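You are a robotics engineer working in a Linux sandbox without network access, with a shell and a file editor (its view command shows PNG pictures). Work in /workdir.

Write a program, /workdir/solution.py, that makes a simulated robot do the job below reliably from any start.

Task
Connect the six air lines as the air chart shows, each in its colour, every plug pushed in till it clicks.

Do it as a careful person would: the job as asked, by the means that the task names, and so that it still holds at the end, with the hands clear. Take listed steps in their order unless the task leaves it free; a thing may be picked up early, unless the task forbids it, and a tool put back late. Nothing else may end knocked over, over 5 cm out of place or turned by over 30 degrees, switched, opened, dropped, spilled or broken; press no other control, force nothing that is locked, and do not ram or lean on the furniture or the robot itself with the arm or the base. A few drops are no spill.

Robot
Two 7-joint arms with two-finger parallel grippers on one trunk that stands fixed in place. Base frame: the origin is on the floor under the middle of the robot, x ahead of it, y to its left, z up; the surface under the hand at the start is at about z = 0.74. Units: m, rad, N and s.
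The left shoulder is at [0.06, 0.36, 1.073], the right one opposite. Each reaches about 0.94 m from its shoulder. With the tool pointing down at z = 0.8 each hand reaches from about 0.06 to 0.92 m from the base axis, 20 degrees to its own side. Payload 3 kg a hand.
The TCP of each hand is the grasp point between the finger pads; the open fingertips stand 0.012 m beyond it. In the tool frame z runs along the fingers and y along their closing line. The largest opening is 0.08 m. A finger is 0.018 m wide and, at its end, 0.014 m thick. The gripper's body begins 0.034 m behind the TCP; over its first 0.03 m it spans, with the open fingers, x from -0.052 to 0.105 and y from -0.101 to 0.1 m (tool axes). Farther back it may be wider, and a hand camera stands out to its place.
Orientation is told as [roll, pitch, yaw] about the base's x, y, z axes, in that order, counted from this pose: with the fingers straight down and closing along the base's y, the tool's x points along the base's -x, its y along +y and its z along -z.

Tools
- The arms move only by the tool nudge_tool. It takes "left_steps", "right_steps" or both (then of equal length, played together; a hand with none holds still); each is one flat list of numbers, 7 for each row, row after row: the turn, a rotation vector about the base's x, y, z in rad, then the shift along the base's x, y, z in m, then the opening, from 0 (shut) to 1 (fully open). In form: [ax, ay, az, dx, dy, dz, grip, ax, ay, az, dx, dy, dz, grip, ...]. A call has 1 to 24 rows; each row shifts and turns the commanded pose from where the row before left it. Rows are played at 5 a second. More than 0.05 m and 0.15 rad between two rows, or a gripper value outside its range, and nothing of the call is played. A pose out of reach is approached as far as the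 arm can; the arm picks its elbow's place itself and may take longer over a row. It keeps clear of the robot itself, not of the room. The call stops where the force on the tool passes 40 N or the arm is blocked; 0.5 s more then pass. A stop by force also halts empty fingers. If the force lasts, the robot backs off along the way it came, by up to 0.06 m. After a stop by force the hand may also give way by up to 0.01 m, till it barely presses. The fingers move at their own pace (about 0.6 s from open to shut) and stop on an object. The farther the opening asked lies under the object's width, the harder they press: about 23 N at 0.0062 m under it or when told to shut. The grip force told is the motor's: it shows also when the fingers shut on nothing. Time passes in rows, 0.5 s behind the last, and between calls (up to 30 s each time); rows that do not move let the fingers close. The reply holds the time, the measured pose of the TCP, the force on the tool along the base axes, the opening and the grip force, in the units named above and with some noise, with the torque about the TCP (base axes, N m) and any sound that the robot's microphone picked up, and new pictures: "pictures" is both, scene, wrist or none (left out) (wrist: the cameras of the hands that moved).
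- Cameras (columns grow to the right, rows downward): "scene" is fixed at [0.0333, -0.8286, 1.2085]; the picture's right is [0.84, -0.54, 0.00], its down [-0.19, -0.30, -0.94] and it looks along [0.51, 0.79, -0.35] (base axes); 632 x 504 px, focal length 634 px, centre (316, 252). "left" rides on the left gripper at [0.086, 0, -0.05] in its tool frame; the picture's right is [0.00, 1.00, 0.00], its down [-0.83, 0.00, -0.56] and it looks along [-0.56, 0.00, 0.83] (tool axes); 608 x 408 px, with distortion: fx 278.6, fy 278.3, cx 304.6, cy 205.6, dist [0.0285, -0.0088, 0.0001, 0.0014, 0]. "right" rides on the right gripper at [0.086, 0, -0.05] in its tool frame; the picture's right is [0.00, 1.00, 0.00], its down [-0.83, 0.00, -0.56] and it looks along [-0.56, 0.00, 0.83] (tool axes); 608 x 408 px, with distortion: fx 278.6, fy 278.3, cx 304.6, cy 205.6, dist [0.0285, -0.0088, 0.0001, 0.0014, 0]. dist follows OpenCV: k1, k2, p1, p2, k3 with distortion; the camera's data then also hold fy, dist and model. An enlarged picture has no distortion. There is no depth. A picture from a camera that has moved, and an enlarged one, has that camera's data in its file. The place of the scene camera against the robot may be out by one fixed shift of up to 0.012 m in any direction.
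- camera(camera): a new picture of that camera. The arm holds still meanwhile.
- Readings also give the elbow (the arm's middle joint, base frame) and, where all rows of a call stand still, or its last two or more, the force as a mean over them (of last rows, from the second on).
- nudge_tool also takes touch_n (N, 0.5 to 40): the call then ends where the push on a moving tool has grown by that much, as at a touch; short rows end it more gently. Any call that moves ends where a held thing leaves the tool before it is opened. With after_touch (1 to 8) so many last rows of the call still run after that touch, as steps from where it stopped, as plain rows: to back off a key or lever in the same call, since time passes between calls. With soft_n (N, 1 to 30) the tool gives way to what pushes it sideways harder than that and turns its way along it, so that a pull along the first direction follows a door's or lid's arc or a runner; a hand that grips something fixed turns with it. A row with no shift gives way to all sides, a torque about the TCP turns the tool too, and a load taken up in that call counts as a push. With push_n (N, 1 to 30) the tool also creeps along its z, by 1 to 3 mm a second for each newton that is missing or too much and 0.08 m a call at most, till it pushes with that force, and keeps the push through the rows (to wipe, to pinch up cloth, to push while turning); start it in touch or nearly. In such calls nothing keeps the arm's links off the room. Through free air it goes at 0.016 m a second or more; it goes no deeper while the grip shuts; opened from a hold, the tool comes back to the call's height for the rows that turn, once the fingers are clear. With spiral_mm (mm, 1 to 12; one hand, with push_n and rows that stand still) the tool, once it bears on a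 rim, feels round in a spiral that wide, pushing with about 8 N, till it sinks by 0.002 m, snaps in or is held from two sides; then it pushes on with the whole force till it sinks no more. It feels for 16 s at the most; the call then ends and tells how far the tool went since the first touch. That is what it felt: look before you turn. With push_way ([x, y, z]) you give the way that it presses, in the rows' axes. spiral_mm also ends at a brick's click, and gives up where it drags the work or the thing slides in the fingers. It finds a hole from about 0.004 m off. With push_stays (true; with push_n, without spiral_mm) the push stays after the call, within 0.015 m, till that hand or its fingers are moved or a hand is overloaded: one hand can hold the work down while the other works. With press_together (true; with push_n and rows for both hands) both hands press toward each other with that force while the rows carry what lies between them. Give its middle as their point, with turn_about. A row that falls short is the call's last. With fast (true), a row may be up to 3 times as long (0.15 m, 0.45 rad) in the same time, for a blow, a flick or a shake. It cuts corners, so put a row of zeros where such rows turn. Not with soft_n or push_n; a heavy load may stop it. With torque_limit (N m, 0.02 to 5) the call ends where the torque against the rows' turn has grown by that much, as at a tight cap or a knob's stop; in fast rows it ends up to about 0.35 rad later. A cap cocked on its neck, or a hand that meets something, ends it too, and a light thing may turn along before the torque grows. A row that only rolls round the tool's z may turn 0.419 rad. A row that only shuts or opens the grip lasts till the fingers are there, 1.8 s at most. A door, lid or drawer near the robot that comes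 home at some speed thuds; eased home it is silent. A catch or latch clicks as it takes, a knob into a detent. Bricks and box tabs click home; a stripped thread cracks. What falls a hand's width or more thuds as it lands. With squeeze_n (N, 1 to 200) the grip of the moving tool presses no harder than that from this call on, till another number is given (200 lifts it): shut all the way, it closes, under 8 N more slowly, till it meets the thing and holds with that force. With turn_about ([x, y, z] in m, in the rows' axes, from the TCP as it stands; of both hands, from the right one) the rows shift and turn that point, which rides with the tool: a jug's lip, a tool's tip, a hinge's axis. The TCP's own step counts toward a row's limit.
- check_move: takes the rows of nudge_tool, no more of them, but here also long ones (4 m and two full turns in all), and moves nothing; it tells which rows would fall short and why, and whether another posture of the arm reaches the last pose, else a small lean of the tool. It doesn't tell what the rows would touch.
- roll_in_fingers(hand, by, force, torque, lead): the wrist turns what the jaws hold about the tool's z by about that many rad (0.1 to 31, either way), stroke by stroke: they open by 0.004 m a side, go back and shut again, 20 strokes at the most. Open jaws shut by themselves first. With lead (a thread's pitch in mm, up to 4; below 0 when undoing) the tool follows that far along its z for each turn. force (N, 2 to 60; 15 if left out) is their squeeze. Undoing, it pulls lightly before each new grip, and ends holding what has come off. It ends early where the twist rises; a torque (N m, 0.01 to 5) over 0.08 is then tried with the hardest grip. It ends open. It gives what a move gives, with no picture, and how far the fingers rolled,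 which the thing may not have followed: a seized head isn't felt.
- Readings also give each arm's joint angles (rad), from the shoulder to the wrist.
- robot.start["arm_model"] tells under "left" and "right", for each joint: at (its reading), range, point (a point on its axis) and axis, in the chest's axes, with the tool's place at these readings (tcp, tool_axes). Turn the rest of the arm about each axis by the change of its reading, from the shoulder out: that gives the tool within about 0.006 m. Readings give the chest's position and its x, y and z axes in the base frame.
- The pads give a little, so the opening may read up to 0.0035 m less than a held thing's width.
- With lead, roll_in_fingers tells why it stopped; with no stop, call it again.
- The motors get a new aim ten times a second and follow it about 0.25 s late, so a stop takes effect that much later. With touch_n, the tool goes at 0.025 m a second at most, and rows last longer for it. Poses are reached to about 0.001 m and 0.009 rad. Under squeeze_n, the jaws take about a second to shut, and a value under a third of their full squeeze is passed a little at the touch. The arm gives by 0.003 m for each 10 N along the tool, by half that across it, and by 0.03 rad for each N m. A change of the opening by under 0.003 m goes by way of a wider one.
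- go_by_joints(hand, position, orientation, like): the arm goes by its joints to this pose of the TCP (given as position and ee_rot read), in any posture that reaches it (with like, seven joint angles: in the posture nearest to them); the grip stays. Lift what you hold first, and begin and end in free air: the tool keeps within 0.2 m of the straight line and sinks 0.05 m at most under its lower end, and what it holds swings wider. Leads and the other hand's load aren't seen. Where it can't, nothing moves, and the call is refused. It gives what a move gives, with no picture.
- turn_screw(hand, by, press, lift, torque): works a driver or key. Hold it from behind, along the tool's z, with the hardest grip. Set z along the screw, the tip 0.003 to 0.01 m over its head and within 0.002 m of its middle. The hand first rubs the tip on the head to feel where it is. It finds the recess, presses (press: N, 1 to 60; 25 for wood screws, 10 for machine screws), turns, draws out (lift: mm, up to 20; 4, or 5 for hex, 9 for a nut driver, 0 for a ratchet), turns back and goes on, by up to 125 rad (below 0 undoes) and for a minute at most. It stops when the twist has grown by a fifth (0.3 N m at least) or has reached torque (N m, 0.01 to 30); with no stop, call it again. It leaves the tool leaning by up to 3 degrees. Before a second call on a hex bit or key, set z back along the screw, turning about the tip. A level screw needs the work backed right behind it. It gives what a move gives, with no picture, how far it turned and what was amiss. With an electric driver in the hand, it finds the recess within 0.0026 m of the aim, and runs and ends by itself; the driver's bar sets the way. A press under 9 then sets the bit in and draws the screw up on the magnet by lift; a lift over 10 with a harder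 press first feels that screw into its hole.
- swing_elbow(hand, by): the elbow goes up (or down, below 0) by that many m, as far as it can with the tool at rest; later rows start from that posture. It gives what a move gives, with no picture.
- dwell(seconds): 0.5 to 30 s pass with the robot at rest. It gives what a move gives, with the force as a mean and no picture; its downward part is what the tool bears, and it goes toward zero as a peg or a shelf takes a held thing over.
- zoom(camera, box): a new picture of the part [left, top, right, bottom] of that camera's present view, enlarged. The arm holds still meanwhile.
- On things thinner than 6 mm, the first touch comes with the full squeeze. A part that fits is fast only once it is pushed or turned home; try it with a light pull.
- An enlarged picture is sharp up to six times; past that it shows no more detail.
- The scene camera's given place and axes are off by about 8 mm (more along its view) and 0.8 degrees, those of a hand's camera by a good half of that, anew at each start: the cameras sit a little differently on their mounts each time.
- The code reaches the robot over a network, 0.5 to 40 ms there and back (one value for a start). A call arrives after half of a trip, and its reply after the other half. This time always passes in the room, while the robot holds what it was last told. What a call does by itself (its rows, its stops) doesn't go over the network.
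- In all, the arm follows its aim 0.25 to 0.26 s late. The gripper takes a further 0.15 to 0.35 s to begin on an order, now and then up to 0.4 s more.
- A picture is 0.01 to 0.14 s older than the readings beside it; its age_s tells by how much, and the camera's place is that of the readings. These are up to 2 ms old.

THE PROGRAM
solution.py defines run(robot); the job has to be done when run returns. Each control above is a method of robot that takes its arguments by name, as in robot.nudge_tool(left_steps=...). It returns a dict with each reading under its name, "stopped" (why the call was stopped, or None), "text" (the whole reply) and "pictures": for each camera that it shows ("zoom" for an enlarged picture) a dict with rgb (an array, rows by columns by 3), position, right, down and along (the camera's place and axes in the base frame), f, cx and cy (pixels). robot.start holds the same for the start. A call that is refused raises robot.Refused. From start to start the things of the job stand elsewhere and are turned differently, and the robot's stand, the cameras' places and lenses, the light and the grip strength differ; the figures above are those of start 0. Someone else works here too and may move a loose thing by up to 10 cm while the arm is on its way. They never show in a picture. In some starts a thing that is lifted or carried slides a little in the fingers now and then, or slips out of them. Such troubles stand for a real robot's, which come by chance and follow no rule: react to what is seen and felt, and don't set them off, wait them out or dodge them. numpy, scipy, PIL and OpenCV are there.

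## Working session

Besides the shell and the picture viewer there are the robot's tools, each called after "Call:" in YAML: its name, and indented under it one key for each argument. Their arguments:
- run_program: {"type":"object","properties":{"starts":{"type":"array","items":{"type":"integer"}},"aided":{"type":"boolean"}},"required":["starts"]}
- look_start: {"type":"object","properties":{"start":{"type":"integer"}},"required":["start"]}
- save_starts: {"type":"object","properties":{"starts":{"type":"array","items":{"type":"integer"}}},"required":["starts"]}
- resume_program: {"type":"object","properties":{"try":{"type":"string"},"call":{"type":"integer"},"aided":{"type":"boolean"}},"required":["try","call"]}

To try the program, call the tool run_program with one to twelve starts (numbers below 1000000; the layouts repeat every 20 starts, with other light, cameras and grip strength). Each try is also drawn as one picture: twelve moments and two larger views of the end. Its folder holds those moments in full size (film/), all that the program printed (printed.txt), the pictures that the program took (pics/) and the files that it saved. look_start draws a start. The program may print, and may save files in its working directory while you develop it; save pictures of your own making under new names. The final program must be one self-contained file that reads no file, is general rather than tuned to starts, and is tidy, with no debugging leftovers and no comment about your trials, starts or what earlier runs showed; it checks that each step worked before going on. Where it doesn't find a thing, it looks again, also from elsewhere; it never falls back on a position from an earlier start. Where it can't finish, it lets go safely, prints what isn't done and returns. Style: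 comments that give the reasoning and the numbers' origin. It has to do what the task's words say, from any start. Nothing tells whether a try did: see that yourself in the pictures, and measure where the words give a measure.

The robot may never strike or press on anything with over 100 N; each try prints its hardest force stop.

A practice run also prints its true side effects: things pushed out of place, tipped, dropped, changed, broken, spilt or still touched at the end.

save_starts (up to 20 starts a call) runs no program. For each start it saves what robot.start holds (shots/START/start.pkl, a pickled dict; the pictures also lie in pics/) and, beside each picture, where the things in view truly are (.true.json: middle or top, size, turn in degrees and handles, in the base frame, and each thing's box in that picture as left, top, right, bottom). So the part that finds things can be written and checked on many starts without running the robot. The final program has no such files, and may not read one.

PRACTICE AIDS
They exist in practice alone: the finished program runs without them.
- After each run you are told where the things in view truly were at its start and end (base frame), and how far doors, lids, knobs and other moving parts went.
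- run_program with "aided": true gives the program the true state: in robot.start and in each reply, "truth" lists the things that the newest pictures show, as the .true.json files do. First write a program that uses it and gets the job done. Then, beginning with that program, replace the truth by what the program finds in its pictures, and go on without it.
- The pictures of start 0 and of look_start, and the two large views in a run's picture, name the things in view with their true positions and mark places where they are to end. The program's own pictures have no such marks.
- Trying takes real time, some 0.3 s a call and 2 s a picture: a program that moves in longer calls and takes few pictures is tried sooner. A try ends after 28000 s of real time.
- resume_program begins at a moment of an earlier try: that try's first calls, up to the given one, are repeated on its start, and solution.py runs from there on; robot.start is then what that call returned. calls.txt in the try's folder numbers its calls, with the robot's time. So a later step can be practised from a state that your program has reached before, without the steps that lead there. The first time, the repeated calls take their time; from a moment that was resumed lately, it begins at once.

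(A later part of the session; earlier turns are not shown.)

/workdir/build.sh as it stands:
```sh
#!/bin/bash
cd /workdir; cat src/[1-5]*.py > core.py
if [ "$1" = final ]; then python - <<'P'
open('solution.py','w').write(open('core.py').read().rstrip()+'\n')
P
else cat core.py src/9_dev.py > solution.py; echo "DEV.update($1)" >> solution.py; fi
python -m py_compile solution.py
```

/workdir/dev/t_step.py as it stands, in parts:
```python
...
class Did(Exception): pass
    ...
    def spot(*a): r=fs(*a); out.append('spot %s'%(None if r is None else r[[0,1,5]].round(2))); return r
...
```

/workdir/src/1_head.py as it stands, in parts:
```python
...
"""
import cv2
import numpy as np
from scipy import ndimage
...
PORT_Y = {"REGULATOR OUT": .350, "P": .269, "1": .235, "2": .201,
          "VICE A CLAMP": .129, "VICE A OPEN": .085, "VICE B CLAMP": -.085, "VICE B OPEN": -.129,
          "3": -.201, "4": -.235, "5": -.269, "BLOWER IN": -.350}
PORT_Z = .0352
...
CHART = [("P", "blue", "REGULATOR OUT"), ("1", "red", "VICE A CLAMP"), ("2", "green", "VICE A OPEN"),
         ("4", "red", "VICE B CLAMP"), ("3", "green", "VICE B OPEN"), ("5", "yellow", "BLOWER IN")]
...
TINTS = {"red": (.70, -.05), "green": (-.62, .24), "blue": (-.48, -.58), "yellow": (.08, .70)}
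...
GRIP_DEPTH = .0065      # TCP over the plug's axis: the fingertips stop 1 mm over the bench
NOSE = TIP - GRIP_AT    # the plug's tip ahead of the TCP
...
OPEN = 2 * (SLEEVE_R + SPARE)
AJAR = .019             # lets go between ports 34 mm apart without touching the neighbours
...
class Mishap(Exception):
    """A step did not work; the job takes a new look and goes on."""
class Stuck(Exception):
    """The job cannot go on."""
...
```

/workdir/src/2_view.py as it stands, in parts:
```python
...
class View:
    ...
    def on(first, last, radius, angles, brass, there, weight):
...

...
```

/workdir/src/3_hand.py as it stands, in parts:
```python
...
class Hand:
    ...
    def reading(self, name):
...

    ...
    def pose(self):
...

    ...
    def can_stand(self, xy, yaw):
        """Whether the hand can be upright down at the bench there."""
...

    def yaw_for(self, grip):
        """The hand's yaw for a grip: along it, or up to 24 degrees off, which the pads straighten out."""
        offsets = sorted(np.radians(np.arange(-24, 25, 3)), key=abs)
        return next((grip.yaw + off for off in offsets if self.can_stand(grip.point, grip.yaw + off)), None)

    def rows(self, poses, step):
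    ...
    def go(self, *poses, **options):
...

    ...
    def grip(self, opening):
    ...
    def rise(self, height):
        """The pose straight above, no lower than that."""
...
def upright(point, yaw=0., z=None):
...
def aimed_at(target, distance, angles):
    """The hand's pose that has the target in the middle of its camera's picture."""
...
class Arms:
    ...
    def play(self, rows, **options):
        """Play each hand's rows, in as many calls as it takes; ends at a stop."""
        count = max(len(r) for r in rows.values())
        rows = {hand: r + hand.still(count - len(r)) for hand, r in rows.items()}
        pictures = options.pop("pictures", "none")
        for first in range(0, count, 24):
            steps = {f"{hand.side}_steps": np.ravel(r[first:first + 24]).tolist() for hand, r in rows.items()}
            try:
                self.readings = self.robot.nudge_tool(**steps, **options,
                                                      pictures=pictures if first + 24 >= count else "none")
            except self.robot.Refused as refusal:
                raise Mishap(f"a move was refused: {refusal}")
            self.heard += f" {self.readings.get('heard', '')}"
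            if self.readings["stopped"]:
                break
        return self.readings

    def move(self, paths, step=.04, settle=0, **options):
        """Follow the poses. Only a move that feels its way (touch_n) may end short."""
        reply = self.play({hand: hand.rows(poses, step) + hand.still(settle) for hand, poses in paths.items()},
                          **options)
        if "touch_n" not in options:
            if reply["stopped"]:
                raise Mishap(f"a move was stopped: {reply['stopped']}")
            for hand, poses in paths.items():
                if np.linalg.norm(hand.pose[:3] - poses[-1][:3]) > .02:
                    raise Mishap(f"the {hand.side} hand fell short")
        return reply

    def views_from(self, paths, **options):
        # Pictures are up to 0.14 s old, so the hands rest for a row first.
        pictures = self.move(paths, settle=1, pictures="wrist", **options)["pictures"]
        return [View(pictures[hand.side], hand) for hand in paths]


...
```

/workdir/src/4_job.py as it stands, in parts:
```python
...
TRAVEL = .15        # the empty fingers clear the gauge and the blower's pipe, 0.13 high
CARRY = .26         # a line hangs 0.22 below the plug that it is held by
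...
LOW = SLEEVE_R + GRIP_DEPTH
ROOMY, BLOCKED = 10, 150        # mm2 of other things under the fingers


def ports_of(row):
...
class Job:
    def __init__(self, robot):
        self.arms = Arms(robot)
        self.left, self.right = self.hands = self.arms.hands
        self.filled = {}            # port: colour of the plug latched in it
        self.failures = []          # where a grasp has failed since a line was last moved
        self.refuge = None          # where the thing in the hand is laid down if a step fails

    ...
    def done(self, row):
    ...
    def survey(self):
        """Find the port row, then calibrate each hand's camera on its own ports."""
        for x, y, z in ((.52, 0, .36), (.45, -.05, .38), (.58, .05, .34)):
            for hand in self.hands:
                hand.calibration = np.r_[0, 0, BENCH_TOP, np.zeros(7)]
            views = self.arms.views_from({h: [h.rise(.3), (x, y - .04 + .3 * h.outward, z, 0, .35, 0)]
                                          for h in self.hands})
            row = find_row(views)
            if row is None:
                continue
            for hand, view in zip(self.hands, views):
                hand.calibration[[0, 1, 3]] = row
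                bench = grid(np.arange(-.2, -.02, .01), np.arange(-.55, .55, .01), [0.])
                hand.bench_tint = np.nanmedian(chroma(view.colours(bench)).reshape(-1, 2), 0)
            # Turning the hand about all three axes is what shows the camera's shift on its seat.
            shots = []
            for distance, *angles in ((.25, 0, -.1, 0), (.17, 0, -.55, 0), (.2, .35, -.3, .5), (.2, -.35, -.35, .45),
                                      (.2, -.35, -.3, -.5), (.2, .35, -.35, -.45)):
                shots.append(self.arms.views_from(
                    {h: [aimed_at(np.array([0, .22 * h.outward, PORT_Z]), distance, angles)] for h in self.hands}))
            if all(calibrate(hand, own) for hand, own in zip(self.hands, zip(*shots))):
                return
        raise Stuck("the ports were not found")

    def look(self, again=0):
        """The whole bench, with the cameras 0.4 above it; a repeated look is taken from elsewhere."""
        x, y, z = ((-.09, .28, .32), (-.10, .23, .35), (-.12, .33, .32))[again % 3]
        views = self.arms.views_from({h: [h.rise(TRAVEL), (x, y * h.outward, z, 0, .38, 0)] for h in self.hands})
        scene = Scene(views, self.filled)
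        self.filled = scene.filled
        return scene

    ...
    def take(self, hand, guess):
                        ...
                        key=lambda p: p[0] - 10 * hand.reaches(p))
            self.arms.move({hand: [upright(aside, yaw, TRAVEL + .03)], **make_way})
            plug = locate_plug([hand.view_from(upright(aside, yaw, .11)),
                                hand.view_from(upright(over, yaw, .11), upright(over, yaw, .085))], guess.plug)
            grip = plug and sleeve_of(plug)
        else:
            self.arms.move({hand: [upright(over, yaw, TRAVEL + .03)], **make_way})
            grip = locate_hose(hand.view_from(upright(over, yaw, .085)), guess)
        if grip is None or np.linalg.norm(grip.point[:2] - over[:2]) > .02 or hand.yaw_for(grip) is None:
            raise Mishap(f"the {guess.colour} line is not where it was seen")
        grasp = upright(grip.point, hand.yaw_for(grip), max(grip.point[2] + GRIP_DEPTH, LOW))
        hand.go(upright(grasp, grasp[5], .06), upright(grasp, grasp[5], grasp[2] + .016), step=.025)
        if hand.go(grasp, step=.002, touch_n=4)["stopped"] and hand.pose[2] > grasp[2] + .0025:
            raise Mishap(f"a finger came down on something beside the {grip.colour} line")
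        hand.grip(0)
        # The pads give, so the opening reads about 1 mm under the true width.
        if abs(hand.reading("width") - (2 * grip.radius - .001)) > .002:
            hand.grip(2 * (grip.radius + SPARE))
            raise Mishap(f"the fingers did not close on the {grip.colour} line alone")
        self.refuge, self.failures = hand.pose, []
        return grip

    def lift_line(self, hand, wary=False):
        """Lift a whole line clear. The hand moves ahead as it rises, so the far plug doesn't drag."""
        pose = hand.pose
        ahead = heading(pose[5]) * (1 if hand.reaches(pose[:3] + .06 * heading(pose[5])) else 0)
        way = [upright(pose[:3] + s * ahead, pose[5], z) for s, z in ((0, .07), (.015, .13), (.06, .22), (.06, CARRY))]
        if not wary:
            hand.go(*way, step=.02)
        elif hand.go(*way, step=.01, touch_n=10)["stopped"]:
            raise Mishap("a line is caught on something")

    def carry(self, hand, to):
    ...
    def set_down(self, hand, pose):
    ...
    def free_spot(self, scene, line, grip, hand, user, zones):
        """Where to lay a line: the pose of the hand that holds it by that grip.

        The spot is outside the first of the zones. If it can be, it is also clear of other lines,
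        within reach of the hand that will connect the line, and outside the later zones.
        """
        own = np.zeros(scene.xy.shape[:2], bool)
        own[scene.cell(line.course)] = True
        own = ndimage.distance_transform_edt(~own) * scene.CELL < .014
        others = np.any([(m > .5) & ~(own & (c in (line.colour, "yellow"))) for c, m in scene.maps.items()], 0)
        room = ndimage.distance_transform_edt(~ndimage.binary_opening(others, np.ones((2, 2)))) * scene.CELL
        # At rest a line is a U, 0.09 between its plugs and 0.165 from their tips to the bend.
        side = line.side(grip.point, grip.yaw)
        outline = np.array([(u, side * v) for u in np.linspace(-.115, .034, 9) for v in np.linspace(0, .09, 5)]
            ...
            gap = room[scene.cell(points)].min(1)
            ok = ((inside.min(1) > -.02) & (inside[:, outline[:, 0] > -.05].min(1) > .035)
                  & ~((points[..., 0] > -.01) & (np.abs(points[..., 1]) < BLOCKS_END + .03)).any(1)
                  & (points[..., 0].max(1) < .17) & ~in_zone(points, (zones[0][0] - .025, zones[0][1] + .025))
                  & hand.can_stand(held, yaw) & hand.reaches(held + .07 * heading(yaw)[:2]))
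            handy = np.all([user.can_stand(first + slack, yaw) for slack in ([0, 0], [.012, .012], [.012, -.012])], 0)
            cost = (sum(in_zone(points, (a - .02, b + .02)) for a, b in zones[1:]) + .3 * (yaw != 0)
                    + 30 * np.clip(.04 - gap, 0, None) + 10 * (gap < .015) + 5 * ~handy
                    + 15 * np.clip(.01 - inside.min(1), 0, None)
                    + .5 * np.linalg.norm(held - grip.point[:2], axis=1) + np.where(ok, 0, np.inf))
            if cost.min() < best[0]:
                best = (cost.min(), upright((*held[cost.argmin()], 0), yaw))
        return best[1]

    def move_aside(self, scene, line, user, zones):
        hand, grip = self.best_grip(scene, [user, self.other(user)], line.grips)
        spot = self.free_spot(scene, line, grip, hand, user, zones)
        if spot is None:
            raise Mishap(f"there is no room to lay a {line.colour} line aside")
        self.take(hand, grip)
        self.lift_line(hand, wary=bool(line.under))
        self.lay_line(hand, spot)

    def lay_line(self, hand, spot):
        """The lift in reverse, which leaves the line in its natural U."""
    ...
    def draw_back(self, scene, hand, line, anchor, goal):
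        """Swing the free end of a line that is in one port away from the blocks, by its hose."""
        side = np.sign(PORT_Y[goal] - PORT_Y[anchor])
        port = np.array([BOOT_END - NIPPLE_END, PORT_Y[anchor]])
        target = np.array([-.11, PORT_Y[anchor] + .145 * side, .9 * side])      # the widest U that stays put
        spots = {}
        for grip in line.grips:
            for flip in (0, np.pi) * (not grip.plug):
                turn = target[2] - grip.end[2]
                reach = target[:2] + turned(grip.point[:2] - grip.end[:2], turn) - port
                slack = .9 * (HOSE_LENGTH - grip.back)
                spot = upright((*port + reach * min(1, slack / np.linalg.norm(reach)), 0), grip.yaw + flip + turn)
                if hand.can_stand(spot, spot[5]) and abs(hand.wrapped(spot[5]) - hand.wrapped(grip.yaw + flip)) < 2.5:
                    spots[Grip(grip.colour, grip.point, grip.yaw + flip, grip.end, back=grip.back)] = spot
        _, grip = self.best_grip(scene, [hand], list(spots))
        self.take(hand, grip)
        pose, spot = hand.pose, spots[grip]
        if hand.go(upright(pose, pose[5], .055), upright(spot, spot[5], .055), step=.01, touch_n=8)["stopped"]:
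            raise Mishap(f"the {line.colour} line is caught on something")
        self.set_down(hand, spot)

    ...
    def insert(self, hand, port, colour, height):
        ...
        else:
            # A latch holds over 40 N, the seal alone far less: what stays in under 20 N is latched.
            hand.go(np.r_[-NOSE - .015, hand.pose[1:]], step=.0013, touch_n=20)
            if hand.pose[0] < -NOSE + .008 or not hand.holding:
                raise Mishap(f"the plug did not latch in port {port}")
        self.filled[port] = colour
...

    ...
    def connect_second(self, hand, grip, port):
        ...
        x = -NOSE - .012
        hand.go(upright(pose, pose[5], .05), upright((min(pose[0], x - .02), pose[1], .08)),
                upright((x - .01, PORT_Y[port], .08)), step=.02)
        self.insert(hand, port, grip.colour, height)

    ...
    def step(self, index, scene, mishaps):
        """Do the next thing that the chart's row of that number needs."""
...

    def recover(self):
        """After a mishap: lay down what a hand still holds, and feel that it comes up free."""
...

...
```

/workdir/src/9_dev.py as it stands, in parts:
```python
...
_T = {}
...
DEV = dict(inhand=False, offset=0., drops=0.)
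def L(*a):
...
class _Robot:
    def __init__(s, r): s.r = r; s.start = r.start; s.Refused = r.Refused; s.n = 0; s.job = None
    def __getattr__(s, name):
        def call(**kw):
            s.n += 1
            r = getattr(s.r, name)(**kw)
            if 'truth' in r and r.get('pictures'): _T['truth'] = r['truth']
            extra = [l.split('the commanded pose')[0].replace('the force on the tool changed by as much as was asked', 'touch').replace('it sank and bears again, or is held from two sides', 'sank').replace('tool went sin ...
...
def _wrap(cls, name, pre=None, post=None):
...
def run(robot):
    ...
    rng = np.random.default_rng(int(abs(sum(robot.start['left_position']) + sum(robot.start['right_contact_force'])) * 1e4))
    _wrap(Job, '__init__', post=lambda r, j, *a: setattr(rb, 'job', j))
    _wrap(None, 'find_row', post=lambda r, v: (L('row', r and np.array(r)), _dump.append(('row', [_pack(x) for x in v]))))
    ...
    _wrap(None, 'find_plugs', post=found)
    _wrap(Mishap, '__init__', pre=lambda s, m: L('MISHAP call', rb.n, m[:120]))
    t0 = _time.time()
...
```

View /workdir/v/w.png

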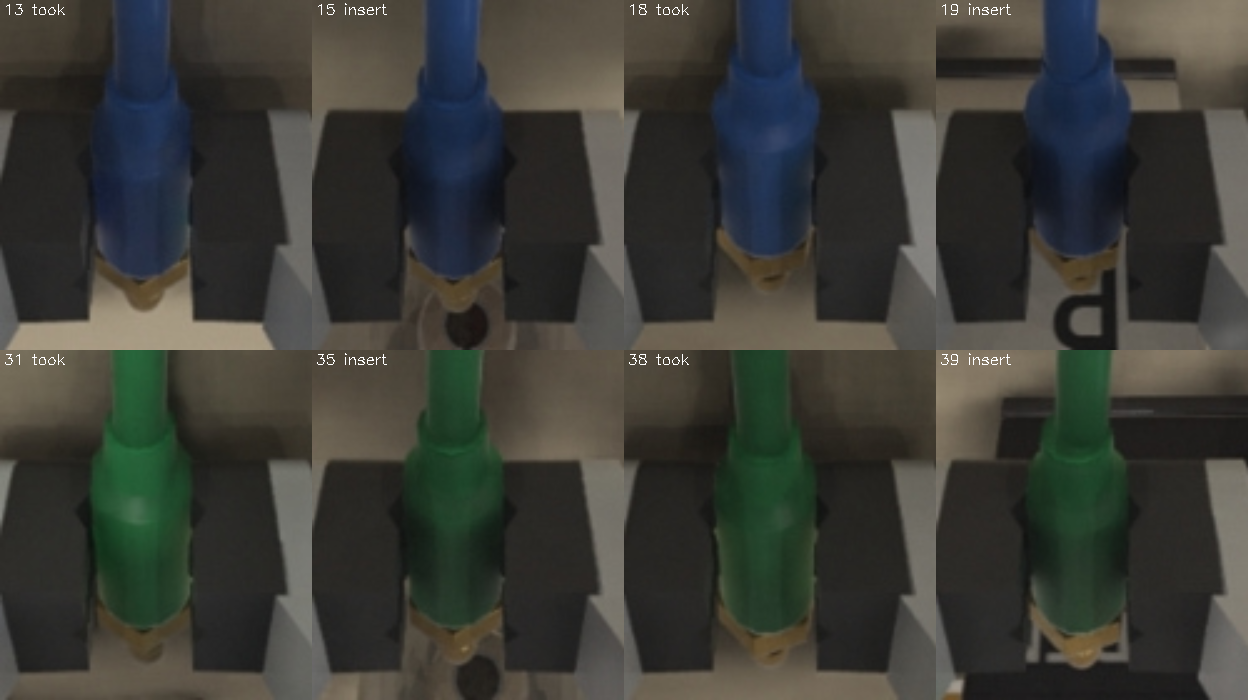

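```bash
cd /workdir; python - <<'P'
import re
def sub(path, old, new, n=1):
    s=open(path).read(); assert s.count(old)==n, (path, old, s.count(old)); open(path,'w').write(s.replace(old,new))
H='src/3_hand.py'; J='src/4_job.py'
sub(H,'''    def yaw_for(self, grip):
        """The hand's yaw for a grip: along it, or up to 24 degrees off, which the pads straighten out."""
        offsets = sorted(np.radians(np.arange(-24, 25, 3)), key=abs)
        return next((grip.yaw + off for off in offsets if self.can_stand(grip.point, grip.yaw + off)), None)
''','''    def yaw_for(self, grip, leeway=0.):
        """The hand's yaw for a grip: along it, or up to 24 degrees off, which the pads straighten out.

        The leeway is taken from the margin that the hand keeps to the blocks.
        """
        yaws = grip.yaw + np.radians(sorted(range(-24, 25, 3), key=abs))
        return next((yaw for yaw in yaws if self.can_stand(grip.point - [leeway, 0, 0], yaw)), None)
''')
sub(H,'''        pictures = options.pop("pictures", "none")
        for first''','''        pictures = options.pop("pictures", "none")
        loaded = [hand for hand in rows if hand.holding and hand.reading("gripper_force") > 5]
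        for first''')
sub(H,'''            self.heard += f" {self.readings.get('heard', '')}"
''','''            self.heard += f" {self.readings.get('heard', '')}"
            if not all(hand.holding for hand in loaded):
                raise Mishap("a line slipped out of the fingers")
''')
sub(H,'''    def move(self, paths, step=.04, settle=0, **options):
        """Follow the poses. Only a move that feels its way (touch_n) may end short."""
''','''    def move(self, paths, step=.04, settle=0, within=.02, **options):
        """Follow the poses, to within so much of the last. Only a move that feels its way (touch_n) may stop."""
''')
sub(H,"poses[-1][:3]) > .02:","poses[-1][:3]) > within:")
sub(H,'''        # Pictures are up to 0.14 s old, so the hands rest for a row first.
''','''        # Pictures are up to 0.14 s old, so the hands rest for a row first.
''')
# survey
sub(J,'''            views = self.arms.views_from({h: [h.rise(.3), (x, y - .04 + .3 * h.outward, z, 0, .35, 0)]
                                          for h in self.hands})
''','''            views = self.arms.views_from({h: [h.rise(.3), (x, y - .04 + .3 * h.outward, z, 0, .35, 0)]
                                          for h in self.hands}, within=np.inf)
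''')
sub(J,'''            shots = []
            for distance, *angles in ((.25, 0, -.1, 0), (.17, 0, -.55, 0), (.2, .35, -.3, .5), (.2, -.35, -.35, .45),
                                      (.2, -.35, -.3, -.5), (.2, .35, -.35, -.45)):
                shots.append(self.arms.views_from(
                    {h: [aimed_at(np.array([0, .22 * h.outward, PORT_Z]), distance, angles)] for h in self.hands}))
''','''            # A view that an arm doesn't quite reach serves as well: its picture comes with its true pose.
            shots = [self.arms.views_from({h: [aimed_at(np.array([0, .22 * h.outward, PORT_Z]), distance, angles)]
                                           for h in self.hands}, within=np.inf)
                     for distance, *angles in ((.25, 0, -.1, 0), (.17, 0, -.55, 0), (.2, .35, -.3, .5),
                                               (.2, -.35, -.35, .45), (.2, -.35, -.3, -.5), (.2, .35, -.35, -.45))]
''')
sub(J,'''        views = self.arms.views_from({h: [h.rise(TRAVEL), (x, y * h.outward, z, 0, .38, 0)] for h in self.hands})
''','''        views = self.arms.views_from({h: [h.rise(TRAVEL), (x, y * h.outward, z, 0, .38, 0)] for h in self.hands},
                                     within=.1)
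''')
sub(J,'''        if grip is None or np.linalg.norm(grip.point[:2] - over[:2]) > .02 or hand.yaw_for(grip) is None:
            raise Mishap(f"the {guess.colour} line is not where it was seen")
        grasp = upright(grip.point, hand.yaw_for(grip), max(grip.point[2] + GRIP_DEPTH, LOW))
''','''        if grip is None or np.linalg.norm(grip.point[:2] - over[:2]) > .02:
            raise Mishap(f"the {guess.colour} line is not where it was seen")
        yaw = hand.yaw_for(grip, leeway=.002)
        if yaw is None:
            raise Mishap(f"the hand has no room at the {grip.colour} line")
        grasp = upright(grip.point, yaw, max(grip.point[2] + GRIP_DEPTH, LOW))
''')
sub(J,'''        hand.go(upright(grasp, grasp[5], .06), upright(grasp, grasp[5], grasp[2] + .016), step=.025)
''','''        hand.go(upright(grasp, yaw, max(grasp[2] + .016, .06)), upright(grasp, yaw, grasp[2] + .016), step=.025)
''')
sub(J,'''    def lift_line(self, hand, wary=False):
''','''    def tow(self, hand, *poses):
        """Move a held line that could be caught, giving up at a quarter of the pull that a latch takes."""
        if hand.go(*poses, step=.01, touch_n=10)["stopped"]:
            self.failures.append(self.refuge[:3] - [0, 0, GRIP_DEPTH])
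            raise Mishap("a line is caught on something")

    def lift_line(self, hand, wary=False):
''')
sub(J,'''        if not wary:
            hand.go(*way, step=.02)
        elif hand.go(*way, step=.01, touch_n=10)["stopped"]:
            raise Mishap("a line is caught on something")
''','''        if wary:
            self.tow(hand, *way)
        else:
            hand.go(*way, step=.02)
''')
sub(J,'''        if hand.go(upright(pose, pose[5], .055), upright(spot, spot[5], .055), step=.01, touch_n=8)["stopped"]:
            raise Mishap(f"the {line.colour} line is caught on something")
''','''        self.tow(hand, upright(pose, pose[5], .055), upright(spot, spot[5], .055))
''')
sub(J,'''        hand.go(upright(pose, pose[5], .05), upright((min(pose[0], x - .02), pose[1], .08)),
                upright((x - .01, PORT_Y[port], .08)), step=.02)
''','''        self.tow(hand, upright(pose, pose[5], .05), upright((min(pose[0], x - .02), pose[1], .08)),
                 upright((x - .01, PORT_Y[port], .08)))
''')
sub(J,'''            hand.go(np.r_[-NOSE - .015, hand.pose[1:]], step=.0013, touch_n=20)
            if hand.pose[0] < -NOSE + .008 or not hand.holding:
                raise''','''            if not hand.go(np.r_[-NOSE - .015, hand.pose[1:]], step=.0013, touch_n=20)["stopped"]:
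                raise''')
sub(J,'''                    + 15 * np.clip(.01 - inside.min(1), 0, None)
''','''                    + 15 * np.clip(.01 - inside.min(1), 0, None)
                    + sum(3 * (np.linalg.norm(held - xy, axis=1) < .03) for xy in self.spots[line.colour])
''')
sub(J,'''        within reach of the hand that will connect the line, and outside the later zones.
''','''        within reach of the hand that will connect the line, outside the later zones, and not one
        that the line had to be moved from before.
''')
sub(J,'''        self.lift_line(hand, wary=bool(line.under))
        self.lay_line(hand, spot)
''','''        self.lift_line(hand, wary=bool(line.under))
        self.lay_line(hand, spot)
        self.spots[line.colour].append(spot[:2])
''')
sub(J,'''        self.refuge = None ''','''        self.spots = {colour: [] for colour in TINTS}       # where lines have been laid aside
        self.refuge = None ''')
s=open(J).read()
i=s.index('    def recover(self):')
s=s[:i]+'''    def let_go(self, hand, patient):
        """After a mishap: lay down what the hand still holds, or if that has failed too, lower it where it is."""
        if hand.holding and patient and hand.pose[2] > CARRY - .03:
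            self.lay_line(hand, self.refuge)
        elif hand.holding and patient:
            self.tow(hand, hand.rise(.06), upright(self.refuge, self.refuge[5], .06))
            self.set_down(hand, self.refuge)
        elif hand.holding:
            hand.go(upright(hand.pose, hand.pose[5], LOW), step=.005, touch_n=4)
        if hand.opening == 0:
            hand.grip(AJAR)
        # A hose that has got in behind the pads shows as a pull; wider fingers drop it.
        if hand.pose[2] < .1 and hand.go(hand.rise(.1), step=.01, touch_n=6)["stopped"]:
            hand.grip(2 * OPEN)

    def connect_all(self):
        """Look, do one step, and so on. The last look confirms that every plug is still in its port."""
        steps, mishaps = [0] * len(CHART), [0] * len(CHART)
        index = in_a_row = 0        # mishaps since the last look
        while in_a_row < 5:
            try:
                for hand in self.hands if in_a_row else []:
                    self.let_go(hand, patient=in_a_row == 1)
                scene, in_a_row = self.look(mishaps[index]), 0
                to_do = [i for i, row in enumerate(CHART)
                         if not self.done(row) and steps[i] < MOST_STEPS and mishaps[i] < MOST_MISHAPS]
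                if not to_do:
                    return
                index = to_do[0]
                steps[index] += 1
                self.step(index, scene, mishaps[index])
            except Mishap as mishap:
                print(f"Trying again: {mishap}.")
                mishaps[index] += 1
                in_a_row += 1
        raise Stuck("the arms cannot move as they should")


def run(robot):
    job = Job(robot)
    try:
        job.survey()
        job.connect_all()
    except (Stuck, Mishap) as trouble:
        print(f"Stopped: {trouble}.")
        for hand in job.hands:
            with suppress(Mishap):
                job.let_go(hand, patient=False)
                hand.go(hand.rise(CARRY))
    for row in CHART:
        if not job.done(row):
            print(f"Not done: the {row[1]} line from {row[0]} to {row[2]}.")
    if all(map(job.done, CHART)):
        print("All six lines are connected.")
'''
s=s.replace('''ROOMY, BLOCKED = 10, 150        # mm2 of other things under the fingers
''','''ROOMY, BLOCKED = 10, 150        # mm2 of other things under the fingers
MOST_STEPS, MOST_MISHAPS = 30, 12       # for one line, which takes 2 steps, and 1 for each line in its way
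''')
open(J,'w').write(s)
sub('src/1_head.py','import cv2\n','from contextlib import suppress\n\nimport cv2\n')
D='src/9_dev.py'
sub(D,"L('MISHAP call', rb.n, m[:120]))","L('MISHAP call', rb.n, m[:160], '\\n      ', _T.get('text', '').replace('\\n', ' | ')[:900]))")
sub(D,'''            r = getattr(s.r, name)(**kw)
''','''            r = s.inject(kw) if name == 'nudge_tool' and DEV['drops'] else None
            r = r or getattr(s.r, name)(**kw)
            _T['text'] = r['text']
''')
sub(D,'''    def __getattr__(s, name):
''','''    def inject(s, kw):
        for h in s.job.hands:
            key = h.side + '_steps'
            if key in kw and h.holding and h.reading('gripper_force') > 5 and kw[key][-1] == 0 and h.pose[2] + sum(kw[key][5::7]) > .045 and h.pose[0] < -.05 or False:
                if s.rng.uniform() < DEV['drops'] and not {'push_n', 'soft_n'} & set(kw):
                    k = s.rng.integers(1, len(kw[key]) // 7 + 1); s.n += 2
                    s.r.nudge_tool(**{key: kw[key][:7 * k]})
                    s.r.nudge_tool(**{key: [0] * 6 + [.25]})
                    r = s.r.nudge_tool(**{key: [0] * 7}); r['stopped'] = 'injected slip'; s.job.arms.readings = r
                    L('   INJECT', s.n, (h.pose * 1000).round(), r.get('heard'))
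                    return r
    def __getattr__(s, name):
''')
sub(D,"    _wrap(Job, '__init__'","    rb.rng = rng\n    _wrap(Job, '__init__'")
P
./build.sh "inhand=True, offset=0."; python dev/t_step.py 16 7 2>&1 | tail -12; grep -n "gripper_force" -r runs/016_start4/log.txt | head -2
```

```text
31 r2 r2 g2 g2 b2 y2 ['left takes red [ 28. 503.] -10 back 0.000 crowd 0']
38 r2 r2 g2 g2 b2 y2 ['left takes red [-61. 119.] -23 back 0.000 crowd 0']
42 r2 r2 g2 g2 b2 y2 ['left takes green [-122.  549.] -12 back 0.000 crowd 0']
47 r2 r2<g g2 g2 b2 y2 ['left takes green [-105.   62.] -49 back 0.000 crowd 0']
51 r2 r2<g g2 g2 b2 y2 ['spot [ 0.02 -0.46  1.57]', 'right takes green [-169. -281.] -32 back 0.000 crowd 0']
54 r2 r2<g g2 g2 b2 y2 ['right takes red [-126.  -78.] 16 back 0.000 crowd 0']
61 r2 r2<g g2 g2 b2 y2 ['right takes red [ -57. -201.] -21 back 0.000 crowd 0']
65 r2 r2<g g2 g2 b2 y2 ['right takes green [  21. -458.] 89 back 0.000 crowd 0']
70 r2<g r2<g g2 g2 b2 y2 ['right takes green [-101. -267.] -47 back 0.000 crowd 0']
74 r2<g r2<g g2 g2 b2 y2 ['right takes yellow [ -54. -423.] -7 back 0.000 crowd 0']
81 r2<g r2<g g2 g2 b2 y2 ['right takes yellow [ -70. -393.] -31 back 0.000 crowd 0']
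85 r2<g r2<g g2 g2 b2 y2 []
```

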